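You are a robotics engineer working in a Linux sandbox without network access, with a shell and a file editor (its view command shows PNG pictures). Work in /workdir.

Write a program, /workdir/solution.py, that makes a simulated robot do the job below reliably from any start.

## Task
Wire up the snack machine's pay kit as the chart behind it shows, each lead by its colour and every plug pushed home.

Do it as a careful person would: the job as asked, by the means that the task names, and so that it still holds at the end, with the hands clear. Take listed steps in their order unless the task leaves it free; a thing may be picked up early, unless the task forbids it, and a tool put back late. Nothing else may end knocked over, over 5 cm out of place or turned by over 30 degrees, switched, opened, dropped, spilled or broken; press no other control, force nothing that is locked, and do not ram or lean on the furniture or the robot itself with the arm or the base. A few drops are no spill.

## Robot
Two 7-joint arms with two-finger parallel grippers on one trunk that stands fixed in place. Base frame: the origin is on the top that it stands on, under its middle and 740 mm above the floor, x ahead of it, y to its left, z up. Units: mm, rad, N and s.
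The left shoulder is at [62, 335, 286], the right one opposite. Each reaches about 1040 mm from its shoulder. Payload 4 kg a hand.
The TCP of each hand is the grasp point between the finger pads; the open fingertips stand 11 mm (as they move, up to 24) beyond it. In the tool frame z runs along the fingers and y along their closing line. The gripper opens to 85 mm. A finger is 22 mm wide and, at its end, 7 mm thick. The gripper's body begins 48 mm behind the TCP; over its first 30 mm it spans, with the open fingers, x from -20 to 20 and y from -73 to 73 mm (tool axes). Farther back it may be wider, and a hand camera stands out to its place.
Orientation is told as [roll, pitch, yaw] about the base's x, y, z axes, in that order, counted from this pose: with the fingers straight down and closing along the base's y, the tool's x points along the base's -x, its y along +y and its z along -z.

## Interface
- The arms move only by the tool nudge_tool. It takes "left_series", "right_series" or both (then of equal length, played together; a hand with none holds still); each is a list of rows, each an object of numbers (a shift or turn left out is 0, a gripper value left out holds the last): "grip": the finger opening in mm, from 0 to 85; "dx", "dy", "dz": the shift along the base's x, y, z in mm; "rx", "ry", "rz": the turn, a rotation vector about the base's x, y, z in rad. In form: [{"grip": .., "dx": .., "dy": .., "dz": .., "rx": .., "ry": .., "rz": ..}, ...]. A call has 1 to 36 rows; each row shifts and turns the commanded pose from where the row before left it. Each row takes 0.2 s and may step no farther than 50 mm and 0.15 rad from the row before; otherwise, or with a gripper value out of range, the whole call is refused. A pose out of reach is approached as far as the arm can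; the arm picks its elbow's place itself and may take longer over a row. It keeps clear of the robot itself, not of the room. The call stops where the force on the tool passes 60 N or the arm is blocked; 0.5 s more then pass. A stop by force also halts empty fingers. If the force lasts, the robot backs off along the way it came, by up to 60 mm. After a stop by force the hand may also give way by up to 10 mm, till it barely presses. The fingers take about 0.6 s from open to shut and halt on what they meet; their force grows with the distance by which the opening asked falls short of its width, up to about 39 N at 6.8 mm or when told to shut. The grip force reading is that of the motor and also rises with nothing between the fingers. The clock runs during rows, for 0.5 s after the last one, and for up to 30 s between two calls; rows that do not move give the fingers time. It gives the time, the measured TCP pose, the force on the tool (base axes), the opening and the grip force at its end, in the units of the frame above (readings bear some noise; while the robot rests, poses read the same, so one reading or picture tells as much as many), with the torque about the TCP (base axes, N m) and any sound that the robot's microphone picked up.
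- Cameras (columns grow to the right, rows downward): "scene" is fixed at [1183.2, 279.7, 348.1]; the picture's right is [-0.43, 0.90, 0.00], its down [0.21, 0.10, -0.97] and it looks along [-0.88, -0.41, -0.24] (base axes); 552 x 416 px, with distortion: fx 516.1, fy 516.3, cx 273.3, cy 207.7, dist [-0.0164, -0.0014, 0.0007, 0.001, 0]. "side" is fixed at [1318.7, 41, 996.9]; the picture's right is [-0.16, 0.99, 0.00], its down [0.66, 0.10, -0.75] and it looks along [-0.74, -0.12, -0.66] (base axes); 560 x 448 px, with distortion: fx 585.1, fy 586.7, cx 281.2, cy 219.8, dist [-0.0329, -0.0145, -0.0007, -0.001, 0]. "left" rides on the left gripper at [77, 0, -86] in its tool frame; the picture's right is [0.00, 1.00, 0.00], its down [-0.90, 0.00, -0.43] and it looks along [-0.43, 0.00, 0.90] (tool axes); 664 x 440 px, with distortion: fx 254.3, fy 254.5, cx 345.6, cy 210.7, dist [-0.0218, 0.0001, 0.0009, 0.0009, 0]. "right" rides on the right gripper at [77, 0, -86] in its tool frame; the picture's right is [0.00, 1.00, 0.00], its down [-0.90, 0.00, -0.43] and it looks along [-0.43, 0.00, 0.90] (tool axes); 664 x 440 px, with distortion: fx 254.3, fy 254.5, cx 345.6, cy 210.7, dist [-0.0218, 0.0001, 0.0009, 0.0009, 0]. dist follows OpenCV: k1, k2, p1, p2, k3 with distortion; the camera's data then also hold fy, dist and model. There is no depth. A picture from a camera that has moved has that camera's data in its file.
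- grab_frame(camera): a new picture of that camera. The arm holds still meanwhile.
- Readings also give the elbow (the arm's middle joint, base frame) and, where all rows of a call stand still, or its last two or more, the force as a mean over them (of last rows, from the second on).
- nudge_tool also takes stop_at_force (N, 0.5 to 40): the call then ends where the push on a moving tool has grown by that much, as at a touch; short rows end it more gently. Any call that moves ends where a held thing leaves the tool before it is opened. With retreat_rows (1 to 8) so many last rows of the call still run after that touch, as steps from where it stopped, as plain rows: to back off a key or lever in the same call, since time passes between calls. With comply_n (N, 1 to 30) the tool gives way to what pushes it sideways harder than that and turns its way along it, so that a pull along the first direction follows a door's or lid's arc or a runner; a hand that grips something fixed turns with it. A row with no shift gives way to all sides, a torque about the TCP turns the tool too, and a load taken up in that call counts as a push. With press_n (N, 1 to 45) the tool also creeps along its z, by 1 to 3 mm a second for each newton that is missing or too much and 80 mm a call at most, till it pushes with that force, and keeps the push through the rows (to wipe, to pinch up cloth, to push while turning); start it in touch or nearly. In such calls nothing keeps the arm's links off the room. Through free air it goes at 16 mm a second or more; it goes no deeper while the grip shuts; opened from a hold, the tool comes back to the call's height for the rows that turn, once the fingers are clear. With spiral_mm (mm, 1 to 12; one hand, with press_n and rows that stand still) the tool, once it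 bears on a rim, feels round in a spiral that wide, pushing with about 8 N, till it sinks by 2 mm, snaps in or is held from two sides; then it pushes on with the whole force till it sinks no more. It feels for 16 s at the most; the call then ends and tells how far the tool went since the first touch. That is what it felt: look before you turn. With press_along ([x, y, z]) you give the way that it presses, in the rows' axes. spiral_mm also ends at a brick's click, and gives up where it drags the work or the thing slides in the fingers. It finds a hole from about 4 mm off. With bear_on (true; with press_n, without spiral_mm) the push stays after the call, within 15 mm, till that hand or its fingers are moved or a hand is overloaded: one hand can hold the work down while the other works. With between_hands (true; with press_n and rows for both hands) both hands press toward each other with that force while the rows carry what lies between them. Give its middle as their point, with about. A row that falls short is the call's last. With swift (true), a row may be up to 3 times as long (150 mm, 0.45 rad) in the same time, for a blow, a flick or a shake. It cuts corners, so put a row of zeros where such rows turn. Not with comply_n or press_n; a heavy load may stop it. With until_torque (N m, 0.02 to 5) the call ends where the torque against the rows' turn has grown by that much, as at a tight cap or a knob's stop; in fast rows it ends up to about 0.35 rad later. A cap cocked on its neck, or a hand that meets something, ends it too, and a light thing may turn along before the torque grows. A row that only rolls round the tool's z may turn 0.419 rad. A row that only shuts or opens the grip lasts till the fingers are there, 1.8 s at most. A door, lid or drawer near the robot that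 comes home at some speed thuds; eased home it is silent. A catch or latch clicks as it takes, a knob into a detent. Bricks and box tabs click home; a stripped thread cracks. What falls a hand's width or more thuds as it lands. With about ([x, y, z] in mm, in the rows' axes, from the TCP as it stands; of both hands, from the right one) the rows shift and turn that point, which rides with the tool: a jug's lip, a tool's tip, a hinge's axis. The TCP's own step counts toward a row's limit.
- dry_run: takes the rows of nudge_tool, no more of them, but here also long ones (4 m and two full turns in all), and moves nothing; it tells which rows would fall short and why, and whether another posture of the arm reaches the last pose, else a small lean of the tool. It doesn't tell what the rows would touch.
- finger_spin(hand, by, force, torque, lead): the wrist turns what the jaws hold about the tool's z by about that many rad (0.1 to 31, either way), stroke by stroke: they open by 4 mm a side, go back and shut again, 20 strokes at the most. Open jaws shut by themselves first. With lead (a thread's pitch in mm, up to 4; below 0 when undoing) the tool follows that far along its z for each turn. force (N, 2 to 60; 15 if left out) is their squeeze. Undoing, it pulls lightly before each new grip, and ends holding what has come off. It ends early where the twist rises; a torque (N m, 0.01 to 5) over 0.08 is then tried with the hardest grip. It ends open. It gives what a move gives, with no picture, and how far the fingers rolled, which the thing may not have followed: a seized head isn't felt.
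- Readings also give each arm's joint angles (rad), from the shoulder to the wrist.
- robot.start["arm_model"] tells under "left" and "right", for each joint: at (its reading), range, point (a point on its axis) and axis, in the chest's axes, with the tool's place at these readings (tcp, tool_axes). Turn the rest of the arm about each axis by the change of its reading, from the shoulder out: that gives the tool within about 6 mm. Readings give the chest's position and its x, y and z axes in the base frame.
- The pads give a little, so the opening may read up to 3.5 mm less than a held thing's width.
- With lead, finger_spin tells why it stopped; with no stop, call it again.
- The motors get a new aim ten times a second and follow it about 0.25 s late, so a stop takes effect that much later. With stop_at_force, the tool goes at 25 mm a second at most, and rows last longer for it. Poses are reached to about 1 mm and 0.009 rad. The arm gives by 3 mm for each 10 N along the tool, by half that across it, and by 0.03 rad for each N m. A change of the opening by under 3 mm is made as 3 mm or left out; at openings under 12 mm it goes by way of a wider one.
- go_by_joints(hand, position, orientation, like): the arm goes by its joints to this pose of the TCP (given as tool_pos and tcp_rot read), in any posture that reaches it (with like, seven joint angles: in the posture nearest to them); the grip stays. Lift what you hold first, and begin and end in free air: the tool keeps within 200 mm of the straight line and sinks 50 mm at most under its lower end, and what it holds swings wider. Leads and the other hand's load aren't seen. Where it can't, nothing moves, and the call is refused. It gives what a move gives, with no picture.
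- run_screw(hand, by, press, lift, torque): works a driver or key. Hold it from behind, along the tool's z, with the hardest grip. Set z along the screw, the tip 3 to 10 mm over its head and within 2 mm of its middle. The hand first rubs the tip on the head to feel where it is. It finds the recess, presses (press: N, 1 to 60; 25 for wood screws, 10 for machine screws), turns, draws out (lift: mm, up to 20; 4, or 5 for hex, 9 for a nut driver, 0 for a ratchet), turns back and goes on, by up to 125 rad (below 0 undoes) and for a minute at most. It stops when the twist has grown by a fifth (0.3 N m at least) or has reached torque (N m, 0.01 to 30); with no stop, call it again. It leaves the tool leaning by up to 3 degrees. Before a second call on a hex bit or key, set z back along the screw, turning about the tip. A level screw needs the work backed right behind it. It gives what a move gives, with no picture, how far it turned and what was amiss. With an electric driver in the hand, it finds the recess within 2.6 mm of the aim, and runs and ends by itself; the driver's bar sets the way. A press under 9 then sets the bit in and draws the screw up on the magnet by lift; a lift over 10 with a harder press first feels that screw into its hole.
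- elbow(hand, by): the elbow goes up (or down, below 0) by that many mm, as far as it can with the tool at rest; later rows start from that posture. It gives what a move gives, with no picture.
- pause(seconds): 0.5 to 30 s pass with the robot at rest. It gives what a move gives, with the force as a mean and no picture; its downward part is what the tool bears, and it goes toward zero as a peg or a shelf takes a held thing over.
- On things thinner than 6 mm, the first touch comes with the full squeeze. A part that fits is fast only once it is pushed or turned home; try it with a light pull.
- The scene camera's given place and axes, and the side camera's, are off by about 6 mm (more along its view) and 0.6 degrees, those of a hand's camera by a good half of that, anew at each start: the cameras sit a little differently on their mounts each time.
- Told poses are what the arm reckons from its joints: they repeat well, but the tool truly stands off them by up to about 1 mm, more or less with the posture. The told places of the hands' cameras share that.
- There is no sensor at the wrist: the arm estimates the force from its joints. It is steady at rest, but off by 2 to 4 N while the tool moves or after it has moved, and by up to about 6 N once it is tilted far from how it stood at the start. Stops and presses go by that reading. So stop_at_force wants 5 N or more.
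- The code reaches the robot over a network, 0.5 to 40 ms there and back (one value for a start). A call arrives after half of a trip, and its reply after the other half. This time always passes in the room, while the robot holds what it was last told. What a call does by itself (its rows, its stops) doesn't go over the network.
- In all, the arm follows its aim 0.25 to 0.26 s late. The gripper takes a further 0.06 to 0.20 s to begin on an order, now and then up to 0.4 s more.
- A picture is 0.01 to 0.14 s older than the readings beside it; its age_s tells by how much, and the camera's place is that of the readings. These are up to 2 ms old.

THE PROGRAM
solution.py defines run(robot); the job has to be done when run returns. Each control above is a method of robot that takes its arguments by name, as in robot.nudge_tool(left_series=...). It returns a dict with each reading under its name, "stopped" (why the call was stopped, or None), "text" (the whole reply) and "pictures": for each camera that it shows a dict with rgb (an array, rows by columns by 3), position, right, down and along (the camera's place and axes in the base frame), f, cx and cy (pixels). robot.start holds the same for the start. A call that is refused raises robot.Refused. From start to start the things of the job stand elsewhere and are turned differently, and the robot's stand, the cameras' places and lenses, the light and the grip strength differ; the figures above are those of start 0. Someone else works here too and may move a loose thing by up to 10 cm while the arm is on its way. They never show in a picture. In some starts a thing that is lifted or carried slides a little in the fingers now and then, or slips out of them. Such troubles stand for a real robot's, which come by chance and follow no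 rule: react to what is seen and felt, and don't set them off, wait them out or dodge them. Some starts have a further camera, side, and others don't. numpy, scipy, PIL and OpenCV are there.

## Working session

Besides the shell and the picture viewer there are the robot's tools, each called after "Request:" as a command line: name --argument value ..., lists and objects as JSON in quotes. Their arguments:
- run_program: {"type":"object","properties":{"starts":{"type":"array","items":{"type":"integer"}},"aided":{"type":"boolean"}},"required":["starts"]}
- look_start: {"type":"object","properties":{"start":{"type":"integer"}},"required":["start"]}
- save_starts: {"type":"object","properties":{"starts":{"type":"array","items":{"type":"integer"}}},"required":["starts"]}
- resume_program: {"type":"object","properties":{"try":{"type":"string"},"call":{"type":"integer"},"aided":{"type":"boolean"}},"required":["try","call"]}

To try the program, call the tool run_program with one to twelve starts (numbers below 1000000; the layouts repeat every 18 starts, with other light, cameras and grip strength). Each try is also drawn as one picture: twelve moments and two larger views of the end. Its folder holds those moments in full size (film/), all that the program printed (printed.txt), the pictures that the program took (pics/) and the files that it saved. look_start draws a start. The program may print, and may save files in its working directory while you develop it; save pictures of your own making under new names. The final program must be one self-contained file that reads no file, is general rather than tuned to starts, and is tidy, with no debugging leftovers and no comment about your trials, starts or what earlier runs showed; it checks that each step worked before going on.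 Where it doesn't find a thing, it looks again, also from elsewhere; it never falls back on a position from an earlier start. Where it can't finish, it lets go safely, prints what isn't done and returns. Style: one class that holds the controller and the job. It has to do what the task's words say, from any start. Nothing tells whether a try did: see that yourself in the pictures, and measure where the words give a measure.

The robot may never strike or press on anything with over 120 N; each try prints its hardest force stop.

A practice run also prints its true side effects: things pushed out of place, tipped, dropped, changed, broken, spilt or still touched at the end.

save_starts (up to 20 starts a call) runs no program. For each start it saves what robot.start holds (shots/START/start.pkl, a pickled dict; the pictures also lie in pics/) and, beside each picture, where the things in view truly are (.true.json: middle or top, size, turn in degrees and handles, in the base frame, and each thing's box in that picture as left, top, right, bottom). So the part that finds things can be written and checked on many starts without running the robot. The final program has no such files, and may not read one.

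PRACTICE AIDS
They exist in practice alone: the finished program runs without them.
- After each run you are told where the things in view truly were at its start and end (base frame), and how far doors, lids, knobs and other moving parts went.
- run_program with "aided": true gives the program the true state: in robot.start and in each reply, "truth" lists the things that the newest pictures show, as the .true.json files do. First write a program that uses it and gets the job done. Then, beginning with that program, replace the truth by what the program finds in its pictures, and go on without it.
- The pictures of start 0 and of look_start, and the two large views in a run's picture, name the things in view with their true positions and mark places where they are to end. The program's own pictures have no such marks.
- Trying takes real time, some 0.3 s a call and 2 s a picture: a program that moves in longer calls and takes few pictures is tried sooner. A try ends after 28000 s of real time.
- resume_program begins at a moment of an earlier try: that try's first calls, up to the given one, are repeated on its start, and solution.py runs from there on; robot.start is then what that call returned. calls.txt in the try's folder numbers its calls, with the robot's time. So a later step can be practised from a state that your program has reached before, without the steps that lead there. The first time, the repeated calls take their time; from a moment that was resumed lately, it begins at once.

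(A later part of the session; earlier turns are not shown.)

```bash
cd /workdir && wc -l core.py && sed -n 1,420p core.py
```

```text
1292 core.py
"""Wires the snack machine's pay kit as its chart shows.

Poses are 4x4 matrices in the base frame (mm). The kit's frame has its origin on the table under
the middle of the controller's face, x along the row of boxes and y into their faces. A plug's
frame has its origin in the middle of its body and y along its tip.
"""
from collections import Counter
from itertools import permutations

import cv2
import numpy as np
from scipy.optimize import linear_sum_assignment
from scipy.sparse.csgraph import dijkstra
from scipy.spatial.distance import cdist
from scipy.spatial.transform import Rotation

HANDS = ("right", "left")
OTHER = {"right": "left", "left": "right"}
COLOURS = ("red", "yellow", "green", "blue")

# Keypad, power unit, controller, coin checker, card reader: x from, x to, depth, height, shade.
BOXES = np.array([[-345, -275, 45, 140, .62], [-229, -151, 66, 85, .15], [-108, 108, 60, 95, .36],
                  [157, 223, 75, 150, .72], [272, 347, 36, 130, .14]])
CHART_Y, CHART_BACK, CHART_HALF_WIDTH, CHART_TOP = 141, 151, 212, 432
# The chart's rows: height of the coloured bar, x of the two sockets it joins, size of their holes, length of the lead.
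CHART_ROWS = ((310, (-190, -75), (6.5, 6.5), 410), (260, (-310, 75), (13, 9), 660),
              (211, (-25, 190), (13, 9), 410), (161, (25, 310), (13, 5), 640))
SOCKET_NAMES = "power unit", "POWER", "keypad", "KEYS", "COINS", "coin checker", "CARD", "card reader"
SOCKET_Z = 39.6

PLUG_HALF = np.array([8.43, 13.78, 7.34])
PLUG_ROUNDING = 1.86
PLUG_Z, CABLE_Z = 7.2, 3
PLUG_HOME_Y = -14.1
PLUG_TIP = 12
BOOT = ((-13.78, 4.7), (-27.8, 2.3))  # y and radius at both ends of the cable's boot

WIDE, NARROW = 85.0, 30.0  # finger openings for looking and for taking a plug
PAD_END, PAD_HALF_WIDTH = 23.7, 11.0
OPEN_RUBBER = 9.7, 11.0  # half width and end, in tool axes, of the dark face of an open finger
# Joint angles that hold an arm high and out to its own side.
PARKS = {"left": np.array([-0.55, 0.25, 0, 1.0, 0, 1.6, 0.8]), "right": np.array([-0.85, 0.5, 0, 0.65, 0, 1.6, -0.5])}
# The third joint swings the elbow; its angle is sought in these ever finer steps.
SWINGS = np.linspace(-1.2, 1.2, 9), np.linspace(-0.2, 0.2, 5), np.linspace(-0.06, 0.06, 5)
# Balls that cover an arm: place along it (shoulder 0, elbow 1, wrist 2, flange 3), offset along the
# elbow's axis, radius. The first ones make up the upper arm.
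UPPER_ARM_BALLS = 19
ARM_BALLS = np.array([(0, -15, 47), (0, 15, 47), (.12, 0, 50), (.25, 0, 48), (.37, 0, 47), (.5, 0, 47)]
                     + list(np.linspace((.56, 4, 44), (.692, 37.4, 44), 6)) + list(np.linspace((.74, 28, 42), (1, 20, 44), 7))
                     + [(along, -26, 43) for along in np.linspace(1, 1.4, 5)]
                     + [(1.52, -12, 42), (1.65, 0, 40), (1.77, 0, 44), (1.88, 0, 50), (2, 0, 56), (2.2, 0, 50)]
                     + [(along, 0, 39) for along in (2.4, 2.6, 2.8, 3)])
# Balls that cover a hand, mirrored in y: x, y, z in tool axes, radius, share of the opening in y.
HAND_BALLS = np.array([
    [-8, 3.5, 20.7, 3, .5], [8, 3.5, 20.7, 3, .5], [-6, 5, 10, 5, .5], [6, 5, 10, 5, .5],
    [-4, 7, -2, 7, .5], [4, 7, -2, 7, .5], [0, 10, -20, 14, .5], [0, 10, -44, 20, .5],
    [0, 22, -60, 20, 0], [0, 48, -60, 20, .1], [-12, 15, -74, 8, 0], [-24, 7, -96.5, 12.5, 0], [-16, 22, -96, 13, 0],
    [4, 18, -95, 28, 0], [0, 0, -115, 38, 0], [0, 0, -138, 39, 0],
    [-48, 10, -88, 5, 0], [-41, 10, -88, 5, 0], [-46, 8, -99, 7, 0], [-46, 8, -110, 7, 0],
    [80, 12, -95, 22, 0], [58, 24, -158, 26, 0]])
MAST_RADIUS, BASE_RADIUS = 30, 47
# Grips: lean of the tool and its turn about the vertical (degrees), how far the pads end behind the
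# plug's middle and how high over the table.
PLUGGING_GRIPS = np.array([(3, 0, 8, 6), (5, 0, 6, 5.8), (7, 0, 4, 5.4), (10, 0, 8, 5), (13, 0, 8, 4.5),
                           (13, 0, 4, 4.5), (16, 0, 4, 3.8), (20, 0, 4, 3)])
MOVING_GRIPS = np.array([(tilt, turn, back, 3) for tilt in range(-50, 60, 10) for turn in (0, 180) for back in (-2, 4, 9)])
CABLE_GRIPS = np.array([(tilt, turn, 0, 0.8) for tilt in range(-45, 50, 15) for turn in (-30, 0, 30, 150, 180, 210)])
LIFT = (0, 0, 60)
# Places tried for the hole (x, z), and the pushes at each: force, and how near to home it must bring the plug.
PROBES = ((0, 0), (0, 1.8), (0, -1.8), (1.8, 0), (-1.8, 0), (0, 3.6), (0, -3.6))
PUSHES = ((10, 7.7), (16, 6.5), (22, 5.5), (28, 0))
DROOP = 0.002  # how far the hand pitches under a push, in rad per N


def frame(x=0.0, y=0.0, z=0.0, yaw=0.0, pitch=0.0):
    """Pose, or array of poses, that is turned about z and then about its own x."""
    x, y, z, yaw, pitch = np.broadcast_arrays(x, y, z, yaw, pitch)
    c, s, cp, sp, zero = np.cos(yaw), np.sin(yaw), np.cos(pitch), np.sin(pitch), np.zeros(x.shape)
    cells = [c, -s * cp, s * sp, x, s, c * cp, -c * sp, y, zero, sp, cp, z, zero, zero, zero, zero + 1]
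    return np.stack(cells, -1).reshape(x.shape + (4, 4))


def place(pose, points):
    return np.asarray(points) @ pose[..., :3, :3].swapaxes(-1, -2) + pose[..., None, :3, 3]


def relative(origin, pose):
    return np.linalg.inv(origin) @ pose


def yaw_of(pose):
    return np.arctan2(pose[..., 1, 0], pose[..., 0, 0])


def apart(a, b):
    """Level distance between poses."""
    return np.linalg.norm((a - b)[..., :2, 3], axis=-1)


def lattice(*axes):
    return np.stack(np.meshgrid(*axes, indexing="ij"), -1).reshape(-1, len(axes)).astype(float)


def lying(rows):
    """Poses of plugs on the table, from their x, y, yaw and, if there is a fourth figure, pitch."""
    pitch = rows[..., 3:].sum(-1)
    return frame(rows[..., 0], rows[..., 1], PLUG_Z + PLUG_HALF[1] * np.abs(pitch), rows[..., 2], pitch)


def tool_down(tilt):
    """Tool pointing down, with its camera on the -y side, and leant that way by tilt degrees."""
    axes = np.array([[0, -1, 0, 0], [-1, 0, 0, 0], [0, 0, -1, 0], [0, 0, 0, 1.0]])
    return frame(pitch=np.radians(tilt)) @ axes


def grasp_pose(tilt, turn, back, height):
    """The tool's pose in the frame of a plug that lies on the table."""
    rise = height - PLUG_Z + PAD_HALF_WIDTH * np.abs(np.sin(np.radians(tilt)))
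    return frame(0, -back, rise, np.radians(turn)) @ tool_down(tilt) @ frame(z=-PAD_END)


def standoff(tilt):
    """How far from home a plug is held so that the camera sees the socket past it."""
    return 22 + 0.6 * tilt


def lead_curve(start, end, length):
    """Level points along a lead that lies in a U between plugs at these two poses."""
    angles = np.linspace(0, np.pi, 120)[:, None]
    ray = np.c_[np.cos(angles), np.sin(angles)]
    across, out = np.hsplit(ray / np.linalg.norm(ray, 4, axis=1, keepdims=True), 2)
    share = (1 - across) / 2
    chord = (1 - share) * start[:2, 3] + share * end[:2, 3]
    curves = chord - np.arange(20, 400, 10)[:, None, None] * out * ((1 - share) * start[:2, 1] + share * end[:2, 1])
    return curves[np.abs(np.linalg.norm(np.diff(curves, axis=1), axis=2).sum(1) - length).argmin()]


def crossed(ends, others):
    """Whether two leads must cross, by the places of their ends along the row of boxes."""
    return np.prod(np.subtract.outer(ends, others)) < 0


def hindrance(before, after, other):
    """From 0 to 1: how much the plug of another lead is hindered by a lead that is carried from one lie to another."""
    if other["colour"] == after["colour"]:
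        return 0
    cover = np.interp(cdist(after["lead"], other["body"]).min(), [18, 36], [1, 0])
    # Of two leads that cross, the lower one winds round the upper when it is carried back over it.
    if crossed(after["ends"], other["ends"]):
        winds = not crossed(after["ends"], other["homeward"])
    else:
        winds = crossed(before["ends"], other["ends"]) and before["depth"] < other["depth"]
    return max(cover, 0.7 * winds)


def order_costs(harms):
    """For each plug, the least sum of harms[..., earlier, later] over the orders in which it goes first."""
    count = harms.shape[-1]
    ranks = np.argsort(list(permutations(range(count))), axis=1)
    costs = np.tensordot(harms, ranks[:, :, None] < ranks[:, None], ((-2, -1), (1, 2)))
    return costs.reshape(harms.shape[:-1] + (-1,)).min(-1)


def foreign(leads, colour):
    return np.concatenate([points for name, points in leads.items() if name != colour] + [np.zeros((1, 3))])


def covered(plug, leads):
    """Whether another lead runs over the plug, or arches so near to it that the fingers would catch it."""
    x, y, z = place(np.linalg.inv(plug["pose"]), foreign(leads, plug["colour"])).T
    return ((np.abs(y + 4) < 20) & (np.abs(x) < np.where(z > 3, 19, 6))).sum() > 4


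def rows_of(offset, turn, count):
    return [dict(zip(("dx", "dy", "dz", "rx", "ry", "rz"), (np.r_[offset, turn] / count).tolist()))] * count


def turn_between(pose, goal):
    return Rotation.from_matrix(goal[..., :3, :3] @ pose[..., :3, :3].swapaxes(-1, -2)).as_rotvec()


def project(picture, points):
    axes = np.array([picture["right"], picture["down"], picture["along"]])
    seen = (points - picture["position"]) @ axes.T
    depth = np.maximum(seen[..., 2], 1e-3)
    x, y = seen[..., 0] / depth, seen[..., 1] / depth
    k1, k2, p1, p2, k3 = picture.get("dist", np.zeros(5))
    r2 = x * x + y * y
    gain = 1 + r2 * (k1 + r2 * (k2 + r2 * k3))
    column = picture["cx"] + picture["f"] * (x * gain + 2 * p1 * x * y + p2 * (r2 + 2 * x * x))
    row = picture["cy"] + picture.get("fy", picture["f"]) * (y * gain + 2 * p2 * x * y + p1 * (r2 + 2 * y * y))
    return np.where((r2 < 3)[..., None], np.stack([column, row], -1), -99).astype(np.float32)


def sample(image, pixels):
    """Values of a float image at rows of pixels; NaN outside it."""
    return cv2.remap(image, pixels.astype(np.float32), None, cv2.INTER_LINEAR, borderValue=(np.nan,) * 4)


def balanced(rgb):
    """The picture scaled so that the table, which makes up most of its bright part, is a set grey."""
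    pixels = rgb[::4, ::4].reshape(-1, 3)
    brightness = pixels.min(1)
    table = np.median(pixels[brightness >= np.percentile(brightness, 70)], 0)
    return (rgb * (190 / np.maximum(table, 1))).astype(np.float32)


def tint(rgb, colour):
    red, green, blue = np.moveaxis(rgb, -1, 0)
    return {"red": red - np.maximum(green, blue), "yellow": np.minimum(red, green) - blue,
            "green": green - np.maximum(red, blue), "blue": blue - np.maximum(red, green)}[colour]


def coloured(rgb, colour):
    return tint(rgb, colour) > 0.27 * rgb.max(-1) + 6


def climb(score, start, span, rounds=4, steps=5):
    """Coarse-to-fine grid search for the parameters with the highest score."""
    best, grid = np.asarray(start, float), lattice(*[np.linspace(-1, 1, steps)] * len(start)) * span
    for _ in range(rounds):
        values = score(best + grid)
        best, grid = best + grid[values.argmax()], grid * 0.45
    return best, values.max()


def likeness(values, expected):
    """Correlation of each row of samples with a pattern, lowered by the share that is not in view."""
    values, expected = np.atleast_3d(values), expected.reshape(1, len(expected), -1)
    known = ~np.isnan(values)
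    count = known.sum(1, keepdims=True) + 1e-6
    a, b = (np.where(known, v - np.where(known, v, 0).sum(1, keepdims=True) / count, 0) for v in (values, expected))
    correlation = (a * b).sum((1, 2)) / np.sqrt((a * a).sum((1, 2)) * (b * b).sum((1, 2)) + 1e-9)
    return correlation * np.sqrt(known.mean((1, 2)))


def edge_contrast(image, pixels, normals, width=1.0):
    """How much higher the image is just inside each outline point than just outside."""
    steps = [sample(image, pixels - d * normals) - sample(image, pixels + d * normals) for d in (0.6 * width, 1.6 * width)]
    return np.nan_to_num(np.mean(steps, 0))


def plug_outline(picture, pose):
    """Points of a plug (in its frame) that draw its silhouette, and their outward normals in the picture."""
    a, b = lattice(*[np.linspace(0, np.pi / 2, 3)] * 2).T
    corner = PLUG_HALF - PLUG_ROUNDING + PLUG_ROUNDING * np.c_[np.cos(a) * np.cos(b), np.sin(a) * np.cos(b), np.sin(b)]
    body = (lattice(*[(-1, 1)] * 3)[:, None] * corner).reshape(-1, 3)
    ring = np.linspace(0, 2 * np.pi, 12, endpoint=False)
    boot = np.concatenate([np.c_[radius * np.cos(ring), 0 * ring + y, radius * np.sin(ring)] for y, radius in BOOT])
    hulls = []
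    for part in (body, boot):
        pixels = project(picture, place(pose, part))
        order = cv2.convexHull(pixels, returnPoints=False).ravel()
        hulls.append((part[order], pixels[order]))
    spacing = max(cv2.arcLength(hulls[0][1], True), 1) / 60
    points, normals = [], []
    for (corners, pixels), (_, other) in zip(hulls, hulls[::-1]):
        sides, steps = np.roll(pixels, -1, 0) - pixels, np.roll(corners, -1, 0) - corners
        ends = np.r_[0, np.cumsum(np.linalg.norm(sides, axis=1))]
        for along in np.arange(spacing / 2, ends[-1], spacing):
            i = np.searchsorted(ends, along) - 1
            length = ends[i + 1] - ends[i]
            share = (along - ends[i]) / length
            point = corners[i] + share * steps[i]
            if point[1] > BOOT[1][0] + 1 and cv2.pointPolygonTest(other, (pixels[i] + share * sides[i]).tolist(), True) < -1:
                points.append(point)
                normals.append([sides[i, 1] / length, -sides[i, 0] / length])
    return np.reshape(points, (-1, 3)), np.reshape(normals, (-1, 2))


def fit_plug(picture, image, poses, start, span, rounds=4):
    """Fits a plug's silhouette to a tint image. `poses` turns rows of parameters into plug poses.

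    Gives the parameters and the share of the outline that lies on an edge of the colour.
    """
    for width, shrink in ((1.5, 1), (1.0, 0.3))[:1 + (rounds > 2)]:
        points, normals = plug_outline(picture, poses(np.atleast_2d(start))[0])
        if len(points) < 20:
            return start, 0.0

        def contrast(rows):
            return edge_contrast(image, project(picture, place(poses(rows), points)), normals, width)
        start, _ = climb(lambda rows: contrast(rows).mean(1), start, shrink * np.asarray(span), rounds)
    inside = sample(image, project(picture, place(poses(start[None]), PLUG_HALF * lattice(*[(-.5, .5)] * 3))))
    level = max(np.nan_to_num(inside).mean(), 15)
    return start, np.clip(contrast(start[None]) / (0.5 * level), -1, 1).mean()


def sighting(picture, image, start, span):
    """A plug on the table near the given x, y and yaw. A bent lead may hold its tail up."""
    flat, quality = fit_plug(picture, image, lying, start, span)
    if quality < 0.8:
        tipped, better = fit_plug(picture, image, lying, [*flat, -0.2], [4, 4, 0.08, 0.15])
        if better > max(quality + 0.1, 0.75) and tipped[3] < -0.1:
            return {"pose": lying(tipped[:3]), "quality": better, "tipped": True}
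    return {"pose": lying(flat), "quality": quality, "tipped": False}


def kit_pattern():
    """Points on the boxes, the table before them and the chart, with their shade and colourfulness."""
    table, xs, bars = 0.75, np.linspace(-62, 62, 7), np.array([row[0] for row in CHART_ROWS])
    parts = [(lattice(xs, [CHART_Y], bars), 0.4, 0.6), (lattice(xs, [CHART_Y], bars - 17), table, 0),
             (lattice(np.linspace(-200, 200, 9), [CHART_Y], [135, 420]), table, 0)]
    for x0, x1, depth, height, shade in BOXES:
        xs = np.linspace(x0 + 7, x1 - 7, max(4, int((x1 - x0) / 25)))
        parts += [(lattice(xs, [0], np.linspace(7, height - 7, 4)), shade, 0),
                  (lattice(xs, [8, depth - 8], [height]), shade, 0), (lattice(xs, [-14, -40], [0]), table, 0)]
    looks = [np.tile([np.log(shade + 0.03), 2 * colour], (len(points), 1)) for points, shade, colour in parts]
    return np.concatenate([part[0] for part in parts]), np.concatenate(looks)


def fit_kit(pictures):
    """The kit's x, y and yaw that suit the pictures best, and how well."""
    points, expected = kit_pattern()
    looks = [np.dstack([np.log(rgb.mean(2) + 0.03), 2 * np.ptp(rgb, axis=2) / (rgb.max(2) + 0.15)])
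             for rgb in (picture["rgb"] / 255 for picture in pictures)]

    def scorer(blur):
        images = [cv2.GaussianBlur(look, (0, 0), blur * picture["f"] / 500) for look, picture in zip(looks, pictures)]

        def score(rows):
            poses = frame(rows[:, 0], rows[:, 1], 0, rows[:, 2])
            return np.mean([(((picture["position"] - poses[:, :3, 3]) * poses[:, :3, 1]).sum(1) < 0)
                            * likeness(sample(image, project(picture, place(poses, points))), expected)
                            for picture, image in zip(pictures, images)], 0)
        return score
    rows = lattice(np.arange(100, 701, 25), np.arange(-400, 401, 25), np.radians(np.arange(0, 360, 7.5)))
    scores = np.concatenate(list(map(scorer(5), np.array_split(rows, 12))))
    score = scorer(2)
    return max((climb(score, row, [20, 20, 0.08]) for row in rows[np.argsort(-scores)[:8]]), key=lambda fit: fit[1])


def fit_socket(picture, kit, socket, span):
    """How far a socket lies from its place in the kit, along x and y, and how well it matches."""
    width, height = socket["hole"]
    points = lattice(np.arange(-9, 9.1, 0.5), [0], np.arange(-7, 7.1, 0.5))
    x, _, z = np.abs(points.T)
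    outside = np.hypot(x, z) - width / 2 if width == height else np.maximum(x - width / 2, z - height / 2)
    points, outside = points[outside < 2.3], outside[outside < 2.3]
    rim, hole = 0.5, 0.1
    expected = (rim - hole) * np.tanh(2 * outside) + (socket["shade"] - rim) * np.tanh(2 * (outside - 1))
    image = picture["rgb"].min(2)

    def score(rows):
        poses = kit @ frame(socket["x"] + rows[:, 0], rows[:, 1], SOCKET_Z)
        return likeness(sample(image, project(picture, place(poses, points))), expected)
    rough, _ = climb(score, [0, 0], [span, span], rounds=1, steps=min(3 * span + 1, 55))
    return climb(score, rough, [0.8, 0.8], rounds=3)


class Wiring:
    """Drives both arms and does the job. A step that does not work raises RuntimeError."""

    def __init__(self, robot):
        self.robot = robot
        self.reading = robot.start
        self.random = np.random.default_rng(0)
        self.arms = {hand: self.arm_model(hand) for hand in HANDS}
        self.camera_shift = {hand: np.zeros(3) for hand in HANDS}
        # Until the kit is found, all the room that it could take up counts as solid.
        self.kit = frame()
        self.blocks = np.array([[[220, -900, 0], [1000, 900, CHART_TOP]]], float)
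        self.sockets, self.seated = [], set()
        self.plugged = {}  # for each socket, how its plug was put in
        self.loose, self.leads = [], {}
        self.held = None  # pose of the held plug in the tool's frame
        self.heard, self.failures, self.remedies = Counter(), Counter(), {}
        self.askew = set()  # sockets whose plug would not go in as it was held

    # ------------------------------------------------------------------ kinematics

    def arm_model(self, hand):
        told, chest = self.robot.start["arm_model"][hand], np.array(self.robot.start["chest position"])
        points, axes = np.array(told["point"]) + chest, np.array(told["axis"])
        axes /= np.linalg.norm(axes, axis=1, keepdims=True)
        twists = np.zeros((7, 4, 4))
        twists[:, :3, :3], twists[:, :3, 3] = np.cross(np.eye(3), axes[:, None]), np.cross(points, axes)
        tool = frame(*(np.array(told["tcp"]) + chest))
        tool[:3, :3] = np.transpose(told["tool_axes"])
        return {"at": np.array(told["at"]), "range": np.array(told["range"]), "points": points,
                "axes": axes, "twists": twists, "tool": tool}

    def forward(self, hand, joints):
        """Tool pose, and a point on each joint's axis and its direction, for rows of joint angles."""
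        arm = self.arms[hand]
        angles = (joints - arm["at"])[..., None, None]
        links = np.eye(4) + np.sin(angles) * arm["twists"] + (1 - np.cos(angles)) * (arm["twists"] @ arm["twists"])
        for i in range(1, 7):
            links[..., i, :, :] = links[..., i - 1, :, :] @ links[..., i, :, :]
        points = place(links, arm["points"][:, None])[..., 0, :]
        return links[..., 6, :, :] @ arm["tool"], points, (links[..., :3, :3] @ arm["axes"][..., None])[..., 0]

    def inverse(self, hand, poses, joints, keep_swing=False, rounds=14):
        """Joint angles near the given ones that reach the poses, and whether they do so within their ranges."""
        for _ in range(rounds):
            tool, points, axes = self.forward(hand, joints)
            error = np.c_[(poses - tool)[:, :3, 3] / 300, turn_between(tool, poses)]
            rates = np.concatenate([np.cross(axes, tool[:, None, :3, 3] - points) / 300, axes], -1)
            rates[:, 2] *= not keep_swing
            step = (rates @ np.linalg.solve(rates.swapaxes(1, 2) @ rates + 1e-3 * np.eye(6), error[..., None]))[..., 0]
            joints = joints + step * np.minimum(1, 0.5 / (np.abs(step).max(1, keepdims=True) + 1e-9))
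        joints = (joints + np.pi) % (2 * np.pi) - np.pi
        low, high = self.arms[hand]["range"].T
        return joints, (np.abs(error).max(1) < 2e-3) & ((joints > low + 0.08) & (joints < high - 0.08)).all(1)

    def postures(self, hand, poses, swings):
        """Elbow-up joint angles that reach the poses with the given swings, and whether they do."""
        arm = self.arms[hand]
        out = place(poses, [[0, 0, -310]])[:, 0] - arm["points"][1]
        joints = np.tile([0, 0.6, 0, 1.4, 0, 1.1, 0], (len(poses), 1))
        joints[:, 2] = swings
        joints[:, 0] = np.arctan2(out[:, 1], out[:, 0]) * arm["axes"][0, 2] + 0.5 * joints[:, 2]
        tool, _, axes = self.forward(hand, joints)
        joints[:, 6] = ((yaw_of(poses) - yaw_of(tool) + np.pi) % (2 * np.pi) - np.pi) * np.sign(axes[:, 6, 2])
        return self.inverse(hand, poses, joints, keep_swing=True)

    # ------------------------------------------------------------------ clearance

    def arm_balls(self, hand, points, axes):
        along, offset, radii = ARM_BALLS.T
```

```bash
cd /workdir && sed -n 420,860p core.py
```

```text
        along, offset, radii = ARM_BALLS.T
        weights = np.maximum(0, 1 - np.abs(along[:, None] - np.arange(4)))
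        side = axes[..., 3:4, :] * (1 if hand == "left" else -1)
        return weights @ points[..., [1, 3, 5, 6], :] + offset[:, None] * side, radii

    def hand_balls(self, tool, opening):
        local = HAND_BALLS[:, :3] + np.outer(HAND_BALLS[:, 4], [0, opening, 0])
        return place(tool, np.r_[local, local * [1, -1, 1]]), np.tile(HAND_BALLS[:, 3], 2)

    def kit_distance(self, points):
        local = place(np.linalg.inv(self.kit), points)[..., None, :]
        outside = np.maximum(self.blocks[:, 0] - local, local - self.blocks[:, 1])
        return (np.linalg.norm(np.maximum(outside, 0), axis=-1) + np.minimum(outside.max(-1), 0)).min(-1)

    def room_gap(self, centres, radii):
        """Distance of sets of balls from the kit and the robot's mast."""
        mast = np.hypot(centres[..., 0], centres[..., 1]) - MAST_RADIUS
        return (np.minimum(self.kit_distance(centres), mast) - radii).min(-1)

    @staticmethod
    def table_gap(centres, radii):
        return (centres[..., 2] - radii).min(-1)

    @staticmethod
    def ball_gap(centres, radii, others, other_radii):
        squares = ((centres ** 2).sum(-1)[..., None] + (others ** 2).sum(-1)[..., None, :]
                   - 2 * centres @ others.swapaxes(-1, -2))
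        return (np.sqrt(np.abs(squares)) - radii[:, None] - other_radii).min((-1, -2))

    def clearance(self, hand, joints, idle, opening, held=None):
        """Gaps that the arm's links and its hand keep, with the other arm at the joint angles `idle`."""
        other = OTHER[hand]
        idle_tool, *idle_joints = self.forward(other, idle)
        bases = [(np.linspace(arm["points"][0] * [1, 1, 0], arm["points"][0] + [0, 0, 90], 8), np.full(8, BASE_RADIUS))
                 for arm in (self.arms[other], self.arms[hand])]
        parts = [self.arm_balls(other, *idle_joints), self.hand_balls(idle_tool, WIDE)] + bases
        body, body_radii = (np.concatenate(part) for part in zip(*parts))
        tool, points, axes = self.forward(hand, joints)
        (links, link_radii), (parts, radii) = self.arm_balls(hand, points, axes), self.hand_balls(tool, opening)
        upper = UPPER_ARM_BALLS
        arm_gap = np.min([self.room_gap(links, link_radii), self.table_gap(links, link_radii),
                          self.ball_gap(links[:, upper:], link_radii[upper:], body, body_radii),
                          self.ball_gap(links[:, :upper], link_radii[:upper], body[:-8], body_radii[:-8]),
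                          self.ball_gap(parts, radii, body, body_radii),
                          self.ball_gap(parts, radii, links[:, :upper], link_radii[:upper])], 0)
        hand_gap = np.minimum(self.room_gap(parts, radii), self.table_gap(parts, radii) - SOCKET_Z)
        if held is not None:
            hand_gap = np.minimum(hand_gap, self.room_gap(place(tool @ held, [[0, -6, 0], [0, 6, 0], [0, 18, 0]]), 9))
        return arm_gap, hand_gap

    def reach(self, hand, stages, opening=NARROW):
        """How much room the arm has on each of several ways of its tool, and its best posture at their ends.

        `stages` holds the ways' first poses, their second poses and so on. Where there is too little room it is -inf.
        """
        balls = self.hand_balls(np.array(stages), opening)
        hand_gap = self.room_gap(*balls).min(0)
        wrist = np.linalg.norm(place(stages[0], [[0, 0, -310]])[:, 0] - self.arms[hand]["points"][1], axis=1)
        merit = np.where((wrist < 740) & (hand_gap > 1.5) & (self.table_gap(*balls).min(0) > 0.5), 0, -np.inf)
        swing, best = np.zeros(len(merit)), np.zeros((len(merit), 7))
        for steps in SWINGS:
            ways = np.flatnonzero(merit > -30)
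            if not len(ways):
                break
            rows, swings = np.repeat(ways, len(steps)), (swing[ways, None] + steps).ravel()
            joints, reached = self.postures(hand, stages[0][rows], swings)
            room = 40
            for stage in stages:
                joints, still = self.inverse(hand, stage[rows], joints, rounds=4)
                gap, _ = self.clearance(hand, joints, PARKS[OTHER[hand]], opening)
                reached &= still
                # A straight elbow or wrist counts as a lack of room, too.
                room = np.minimum(room, np.min([gap, 50 * joints[:, 3] - 6, 50 * np.abs(joints[:, 5]) - 5], 0))
            room = np.where(reached, room, -np.inf)
            chosen = (room - 2 * np.abs(swings)).reshape(len(ways), -1).argmax(1) + len(steps) * np.arange(len(ways))
            merit[ways], swing[ways], best[ways] = room[chosen], swings[chosen], joints[chosen]
        return np.where(merit > 4, np.minimum(merit, 4 * hand_gap) - 3 * np.abs(swing), -np.inf), best

    def route(self, hand, start, goal, idle, opening, held):
        """Joint angles to pass, in straight lines, on a free way to the goal; none if no way is found."""
        def gaps(joints):
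            return np.array(self.clearance(hand, joints, idle, opening, held))

        def free(a, b, margin):
            line = np.linspace(a, b, 3 + int(np.abs(b - a)[:6].max() / 0.03 + np.abs(b - a)[6] / 0.1))
            from_ends = np.abs(line[:, None] - [start, goal])[..., :6].max(-1)
            return (gaps(line) >= np.minimum((end_gaps[:, None] - 1 + margin * from_ends).min(-1), margin)).all()

        end_gaps = gaps(np.array([start, goal]))
        if free(start, goal, 15):
            return [goal]
        for count, margin in ((40, 15), (120, 10), (250, 5)):
            shares = np.clip(self.random.uniform(-0.3, 1.3, (count, 1)), 0, 1)
            seeds = start + shares * (goal - start)
            shifts = self.random.normal(size=(count, 3)) * self.random.uniform(0.2, 1, (count, 1))
            shifts *= [60, 60, 110] if held is not None else [130, 130, 250]
            poses = frame(*shifts[:, :2].T, np.abs(shifts[:, 2])) @ self.forward(hand, seeds)[0]
            seeds[:, 2] += self.random.normal(0, 0.15, count)
            stops, reached = self.inverse(hand, poses, seeds)
            nodes = np.r_[[start, goal], stops[reached & (gaps(stops).min(0) > margin)]]
            marks = np.c_[nodes * [2, 2, 1, 1.5, 1, 1, 0.3], self.forward(hand, nodes)[0][:, :3, 3] / (300 if held is None else 40)]
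            cost = cdist(marks, marks) + 0.1
            for _ in range(300):
                distance, following = dijkstra(cost, indices=1, return_predecessors=True)
                if np.isinf(distance[0]):
                    break
                path = [0]
                while path[-1] != 1:
                    path.append(following[path[-1]])
                blocked = [(a, b) for a, b in zip(path, path[1:]) if not free(nodes[a], nodes[b], margin)]
                if not blocked:
                    return list(nodes[path[1:]])
                for a, b in blocked:
                    cost[a, b] = cost[b, a] = np.inf
        return []

    # ------------------------------------------------------------------ motion

    def joints(self, hand):
        return np.array(self.reading[hand + "_joint angles"])

    def opening(self, hand):
        return self.reading[hand + "_gripper_width"]

    def force(self, hand):
        return np.array(self.reading[hand + "_contact_force"])

    def tool(self, hand):
        pose = frame(*self.reading[hand + "_tool_pos"])
        pose[:3, :3] = Rotation.from_euler("xyz", self.reading[hand + "_tcp_rot"]).as_matrix() * [-1, 1, -1]
        return pose

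    def command(self, control, **arguments):
        try:
            self.reading = control(**arguments)
        except self.robot.Refused as refusal:
            raise RuntimeError(f"a move was refused: {refusal}") from None
        self.heard.update({sound: str(self.reading.get("heard")).count(sound) for sound in ("snap", "pop")})

    def expect_free(self, hand):
        if self.reading["stopped"] or "leant on" in self.reading["text"]:
            raise RuntimeError(f"the {hand} arm met something: {self.reading['stopped'] or 'with a link'}")

    def nudge(self, hand, rows, **options):
        self.command(self.robot.nudge_tool, **{hand + "_series": rows}, **options)

    def grip(self, hand, opening):
        if abs(self.opening(hand) - opening) > 3:
            self.nudge(hand, [{"grip": opening}, {}])

    def shift(self, hand, offset, turn=(0, 0, 0), **options):
        count = 1 + int(max(np.linalg.norm(offset) / 25, np.linalg.norm(turn) / 0.1))
        self.nudge(hand, rows_of(offset, turn, count) + [{}], **options)

    def move(self, hand, goal, within=None, **options):
        """Moves the tool in a straight line; with `within`, corrects till it is that near to the goal."""
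        for _ in range(3):
            tool = self.tool(hand)
            self.shift(hand, (goal - tool)[:3, 3], turn_between(tool, goal), **options)
            self.expect_free(hand)
            if within is None or np.linalg.norm((goal - self.tool(hand))[:3, 3]) < within:
                break

    def swing(self, hand, joints):
        """One step in joint space; where the robot declines it, the tool is led along the same way."""
        pose = self.forward(hand, joints)[0]
        angles = Rotation.from_matrix(pose[:3, :3] * [-1, 1, -1]).as_euler("xyz")
        try:
            self.command(self.robot.go_by_joints, hand=hand, position=pose[:3, 3].tolist(),
                         orientation=angles.tolist(), like=joints.tolist())
        except RuntimeError:
            for stop in self.forward(hand, np.linspace(self.joints(hand), joints, 5)[1:])[0]:
                self.move(hand, stop, stop_at_force=20)
        self.expect_free(hand)

    def travel(self, hand, goal):
        """Takes the arm to the given joint angles, clear of the kit and of the robot."""
        start, idle = self.joints(hand), self.joints(OTHER[hand])
        if np.abs(goal - start).max() < 0.1:
            return
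        stops = self.route(hand, start, goal, idle, self.opening(hand), self.held)
        if not stops:
            raise RuntimeError(f"there is no free way for the {hand} arm")
        for stop in stops:
            count = 1 + int((np.abs(stop - start) / [.7, .7, .9, .7, 1.2, 1.2, 2]).max())
            for joints in np.linspace(start, stop, count + 1)[1:]:
                self.swing(hand, joints)
            # The elbow falls behind on a long way, which matters where it has little room.
            tight = self.clearance(hand, stop[None], idle, self.opening(hand))[0] < 50
            if tight and np.abs(self.joints(hand) - stop).max() > 0.02:
                self.swing(hand, stop)
            start = stop

    def take_turn(self, hand):
        """Gets the other arm out of the way."""
        self.travel(OTHER[hand], PARKS[OTHER[hand]])

    # ------------------------------------------------------------------ seeing

    def look(self, camera):
        picture = dict(self.robot.grab_frame(camera=camera)["pictures"][camera])
        picture["rgb"] = balanced(picture["rgb"])
        picture["position"] = np.array(picture["position"])
        if camera in HANDS:
            picture["position"] += self.tool(camera)[:3, :3] @ self.camera_shift[camera]
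        return picture

    def look_at(self, hand, point, yaw, distance, tilt=5):
        """A picture of a point, taken as nearly from the given side and distance as the arm can."""
        changes = lattice([0, -.3, .3, -.6, .6], [0, -10, 10, -20], [1, 1.15, .85, 1.4])
        lens = frame(-77 + 0.43 * distance * changes[:, 2], 0, 86 - 0.9 * distance * changes[:, 2])
        poses = frame(*point, yaw + changes[:, 0]) @ tool_down(tilt + changes[:, 1]) @ lens
        merit, joints = self.reach(hand, [poses], WIDE)
        merit[self.room_gap(*self.hand_balls(poses, WIDE)) < 25] = -np.inf
        merit -= np.abs(changes - [0, 0, 1]) @ [25, 0.5, 50]
        if np.isinf(merit.max()):
            return None
        self.take_turn(hand)
        self.travel(hand, joints[merit.argmax()])
        self.grip(hand, WIDE)
        return self.look(hand)

    def look_at_kit(self, hand, x, y, z=0, turn=0, distance=310, tilt=5):
        return self.look_at(hand, place(self.kit, [[x, y, z]])[0], yaw_of(self.kit) + turn, distance, tilt)

    def set_kit(self, x, y, yaw, doubt=0):
        self.kit = frame(x, y, 0, yaw)
        blocks = [[[x0, 0, 0], [x1, depth, height]] for x0, x1, depth, height, _ in BOXES]
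        blocks.append([[-CHART_HALF_WIDTH, CHART_Y, 0], [CHART_HALF_WIDTH, CHART_BACK, CHART_TOP]])
        self.blocks = np.array(blocks) + doubt * np.array([[-1, -1, 0], [1, 1, 0]])

    def home(self, socket):
        """Pose of a plug that is home in the socket."""
        return self.kit @ frame(self.sockets[socket]["x"], PLUG_HOME_Y, SOCKET_Z)

    def find_kit(self):
        """Finds the kit roughly with the fixed cameras, then with a hand's; gives the pictures that showed it."""
        pictures = [self.look(camera) for camera in self.robot.start["pictures"] if camera not in HANDS]
        self.set_kit(*fit_kit(pictures)[0], doubt=70)
        for x, y, turn, distance in ((0, 0, 0, 420), (-150, 0, -0.4, 500), (0, -150, 0.4, 500), (0, -250, 0, 550)):
            picture = self.look_at_kit("right", x, y, 60, turn, distance, tilt=20)
            if picture is not None:
                behind_fingers = picture["rgb"][int(picture["cy"]) + 25:]
                behind_fingers[behind_fingers.max(2) < 75] = np.nan
                found, quality = fit_kit([picture])
                if quality > 0.6:
                    self.set_kit(*found, doubt=15)
                    return pictures + [picture]
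        raise RuntimeError("the kit was not found")

    def read_chart(self, pictures):
        """Gives each socket the colour of the bar in its row of the chart."""
        votes = np.zeros((len(CHART_ROWS), len(COLOURS)))
        for picture in pictures:
            for row, (height, *_) in enumerate(CHART_ROWS):
                points = place(self.kit, lattice(np.linspace(-50, 50, 11), [CHART_Y], height + np.arange(-20, 21)))
                rgb = np.nan_to_num(sample(picture["rgb"], project(picture, points).reshape(11, -1, 2)))
                votes[row] += [np.median(tint(rgb, colour).max(1).clip(0)) for colour in COLOURS]
        rows, columns = linear_sum_assignment(votes, maximize=True)
        if votes[rows, columns].min() < 15:
            raise RuntimeError("the chart could not be read")
        self.sockets = [{"x": x, "hole": hole, "length": length, "colour": COLOURS[column],
                         "shade": BOXES[BOXES[:, 0] < x][-1, 4]}
                        for (_, xs, hole, length), column in zip(CHART_ROWS, columns) for x in xs]

    def find_sockets(self):
        """Sets the kit's pose exactly by its sockets, each seen from close by and from straight before it."""
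        nominal, seen = [], []
        for hand, x, tilt in (("right", 0, 25), ("right", -160, 25), ("left", 310, 10), ("left", 190, 10),
                              ("right", 130, 25), ("right", -260, 25)):
            picture = self.look_at_kit(hand, x, 0, SOCKET_Z, distance=210, tilt=tilt)
            for socket in self.sockets if picture is not None else []:
                offset, quality = fit_socket(picture, self.kit, socket, 24)
                if quality > 0.7 and abs(socket["x"] - x) < 90:
                    nominal.append(socket["x"])
                    seen.append(offset)
            if len(set(nominal)) >= 4 and np.ptp(nominal) > 350:
                xs, (along, across) = np.array(nominal), np.transpose(seen)
                slope = np.median([(across[i] - across[j]) / (xs[i] - xs[j])
                                   for i, j in np.argwhere(xs[:, None] - xs > 200)])
                exact = self.kit @ frame(np.median(along), np.median(across - slope * xs), 0, slope)
                self.set_kit(*exact[:2, 3], yaw_of(exact))
                return
        raise RuntimeError("the sockets were not found")

    def fit_camera(self, hand, picture):
        """Where the camera sits off its told place, by the edges of the open pads, and the share of them seen."""
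        y, (half, end) = self.opening(hand) / 2, OPEN_RUBBER
        edges = np.array([[[-half, y, -22], [-half, y, end - 4]], [[3 - half, y, end], [half - 3, y, end]],
                          [[half, y + 0.7, end], [half, y + 1.5, end]]])
        edges, tool = np.r_[edges, edges * [1, -1, 1]], self.tool(hand)
        ends = project(picture, place(tool, edges))
        normals = (ends[:, 1] - ends[:, 0])[:, ::-1] * [1, -1]
        outward = ends[:, 0] - project(picture, place(tool, np.repeat([[0, y, 0], [0, -y, 0]], 3, 0)))
        normals *= (np.sign((normals * outward).sum(1)) / np.linalg.norm(normals, axis=1))[:, None]
        points = np.linspace(edges[:, 0], edges[:, 1], 12, axis=1).reshape(-1, 3)
        darkness = -picture["rgb"].max(2)

        def contrast(rows, width):
            pixels = project(picture, place(tool, points - rows[:, None]))
            return edge_contrast(darkness, pixels, np.repeat(normals, 12, 0), width)
        shift, _ = climb(lambda rows: contrast(rows, 2).mean(1), np.zeros(3), [12] * 3, rounds=2, steps=17)
        shift, _ = climb(lambda rows: contrast(rows, 1).mean(1), shift, [1.5] * 3)
        return shift, (contrast(shift[None], 1) > 25).mean()

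    def calibrate(self, hand):
        """Measures the place of the hand's camera while it sees its fingers against the bare table."""
        side = 1 if hand == "left" else -1
        for x, y, turn in ((130, -110, 1.3), (60, -130, 0.9), (200, -160, 1.5), (0, -200, 0)):
            picture = self.look_at_kit(hand, side * x, y, turn=side * turn, distance=210, tilt=0)
            if picture is not None:
                shift, clear = self.fit_camera(hand, picture)
                if clear > 0.9:
                    self.camera_shift[hand] += shift
                    return
        raise RuntimeError(f"the {hand} camera does not see its fingers clearly")

    def find_leads(self, pictures):
        """Points on the lead of each colour. Near a socket that holds it, a lead arches over the table."""
        leads = {}
        for colour in COLOURS:
            spots = place(self.kit, lattice(np.arange(-450, 450, 2), np.arange(-380, 0, 2), [CABLE_Z]))
            for socket in self.seated.intersection(self.sockets_for(colour)):
                way = np.linalg.norm((spots - self.home(socket)[:3, 3])[:, :2], axis=1)
                spots[:, 2] = np.maximum(spots[:, 2], np.interp(way, [45, 160], [SOCKET_Z, CABLE_Z]))
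            views = [sample(picture["rgb"], project(picture, spots.reshape(450, -1, 3))) for picture in pictures]
            leads[colour] = spots[coloured(np.nan_to_num(views), colour).any(0).ravel()]
        return leads

    def find_plugs(self, picture, colours=COLOURS):
        """Loose plugs in a picture, with their colour, pose and the quality of the sighting."""
        spots = place(self.kit, lattice(np.arange(-480, 480, 1.5), np.arange(-420, 60, 1.5), [PLUG_Z])).reshape(640, -1, 3)
        view = np.nan_to_num(sample(picture["rgb"], project(picture, spots)))
        plugs = []
        for colour in colours:
            taken = [project(picture, self.home(i)[:3, 3]) for i in self.seated.intersection(self.sockets_for(colour))]
            depth = cv2.distanceTransform(coloured(view, colour).astype(np.uint8), cv2.DIST_L2, 5) * 1.5
            count, labels = cv2.connectedComponents((depth > 5.5).astype(np.uint8))
            image = tint(picture["rgb"], colour)
            for blob in (labels == label for label in range(1, count)):
                centre = np.average(spots[blob], 0, depth[blob] - 5)
                sight = picture["position"] - centre
                distance = np.linalg.norm(sight)
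                hidden = self.kit_distance(centre + np.linspace(0, 0.8, 60)[:, None] * sight).min() < 0
                seated = any(np.linalg.norm(project(picture, centre) - pixel) < 25 * picture["f"] / distance
                             for pixel in taken)
                if hidden or seated or not 6 < blob.sum() < 700:
                    continue
                fits = [fit_plug(picture, image, lying, [*centre[:2], yaw], [3, 3, 0.15], rounds=1)
                        for yaw in np.linspace(-np.pi, np.pi, 16, endpoint=False)]
                plug = max((sighting(picture, image, found, [2, 2, 0.15])
                            for found, _ in sorted(fits, key=lambda fit: -fit[1])[:3]), key=lambda plug: plug["quality"])
                if plug["quality"] > 0.6:
                    plugs.append(dict(plug, colour=colour, quality=plug["quality"] - distance / 2000))
        return plugs

    def trace_cable(self, plug):
        """Poses, like those of a plug, every 20 mm along the first part of its cable."""
        points = np.r_[place(plug["pose"], [[0, BOOT[1][0], 0]]), self.leads[plug["colour"]][::2]][:, :2]
        steps = cdist(points, points)
        distance, previous = dijkstra(np.where(steps < 35, steps ** 1.5, 0), indices=0, return_predecessors=True)
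        path = [np.where(np.isfinite(distance), distance, 0).argmax()]
        while path[-1] != 0:
            path.append(previous[path[-1]])
        path = points[path[::-1]]
        along = np.r_[0, np.cumsum(np.linalg.norm(np.diff(path, axis=0), axis=1))]
        x, y = (np.interp(np.arange(10, min(along[-1] - 30, 230), 10), along, values) for values in path.T)
        return frame(x[1:-1], y[1:-1], PLUG_Z, np.arctan2(x[2:] - x[:-2], y[:-2] - y[2:]))[::2]

    def sockets_for(self, colour):
        return [i for i, socket in enumerate(self.sockets) if socket["colour"] == colour]

    def pair_up(self, sightings):
        """The best sightings of loose plugs, each with its socket and the pose of its lead's other end."""
        loose = []
        for colour in COLOURS:
            sockets, plugs = self.sockets_for(colour), []
            free = [socket for socket in sockets if socket not in self.seated]
            for plug in sorted(sightings, key=lambda plug: -plug["quality"]):
                if plug["colour"] == colour and all(apart(plug["pose"], other["pose"]) > 22 for other in plugs):
                    plugs.append(plug)
            plugs = plugs[:len(free)]
            ways = np.reshape([apart(plug["pose"], self.home(i)) for plug in plugs for i in free], (len(plugs), len(free)))
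            taken = {free[j]: plugs[i] for i, j in zip(*linear_sum_assignment(ways ** 2))}
            for socket, other in (sockets, sockets[::-1]):
                if socket in taken:
                    loose.append(dict(taken[socket], socket=socket, partner=taken[other]["pose"] if other in taken else self.home(other)))
        return loose

    def survey(self, anew=False):
        """Looks over the table, from more places if need be, till every loose plug has been seen."""
        views = [("right", -170, -70, 0), ("right", 170, -70, 0), ("right", 0, -200, 0), ("left", 250, -100, 0.3),
                 ("right", -300, -60, 0.6), ("right", 0, -40, -0.7), ("right", -300, -220, 0), ("right", 250, -220, 0)]
        pictures, sightings = [], []
        for i in self.random.permutation(len(views)) if anew else range(len(views)):
            hand, x, y, turn = views[i]
            picture = self.look_at_kit(hand, x, y, turn=turn)
            if picture is not None:
                pictures.append(picture)
                sightings += self.find_plugs(picture)
                if len(self.pair_up(sightings)) + len(self.seated) == len(self.sockets):
                    break
        if not pictures:
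            raise RuntimeError("no hand can look at the table")
        self.loose, self.leads = self.pair_up(sightings), self.find_leads(pictures)

    def check_seated(self):
        """Looks at the sockets from close by and notes which hold a plug; gives those whose plug stands out."""
        sightings, self.heard["pop"] = {}, 0
        for hand, x in (("right", -130), ("right", 130), ("left", 250), ("right", -280), ("right", 0)):
            if all(sightings.get(i, (0, 0))[0] > 0.75 for i in self.seated) and len(sightings):
                break
            picture = self.look_at_kit(hand, x, -15, SOCKET_Z, distance=230, tilt=10)
            for i, socket in enumerate(self.sockets if picture is not None else []):
                (_, gap), quality = fit_plug(picture, tint(picture["rgb"], socket["colour"]),
                                             lambda rows: self.home(i) @ frame(rows[:, 0], -rows[:, 1]), [0, 1], [3, 4])
                sightings[i] = max(sightings.get(i, (0, 0)), (quality, gap))
        gaps = {i: gap for i, (quality, gap) in sightings.items() if quality > 0.6 and i in self.plugged}
        self.seated = set(gaps)
        return [i for i, gap in gaps.items() if gap > np.median(list(gaps.values())) + 1.8]

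    # ------------------------------------------------------------------ planning

    def reach_plugs(self, hand, plugs, grips, *offsets):
        """Merits and entry postures for each plug pose with each grip; the way out passes the offsets."""
        stages = [(plugs[:, None] @ frame(*offset) @ grasp_pose(*grips.T)).reshape(-1, 4, 4)
                  for offset in ((0, 0, 0),) + offsets]
        merit, joints = self.reach(hand, stages)
        return merit.reshape(len(plugs), -1), joints.reshape(len(plugs), -1, 7)

    def reach_table(self, hand, plugs, grips):
        return self.reach_plugs(hand, plugs, grips, np.divide(LIFT, 2), LIFT)

    def reach_socket(self, hand, socket):
        back = -standoff(PLUGGING_GRIPS[:, 0])
        merit, joints = self.reach_plugs(hand, self.home(socket)[None], PLUGGING_GRIPS, (0, back, 0), (0, back - 4, 22))
        return merit[0], joints[0]

    def other_plugs(self, plug):
        poses = [other["pose"] for other in self.loose if other is not plug] + [self.home(i) for i in self.seated]
        return np.array(poses + [frame()])
```

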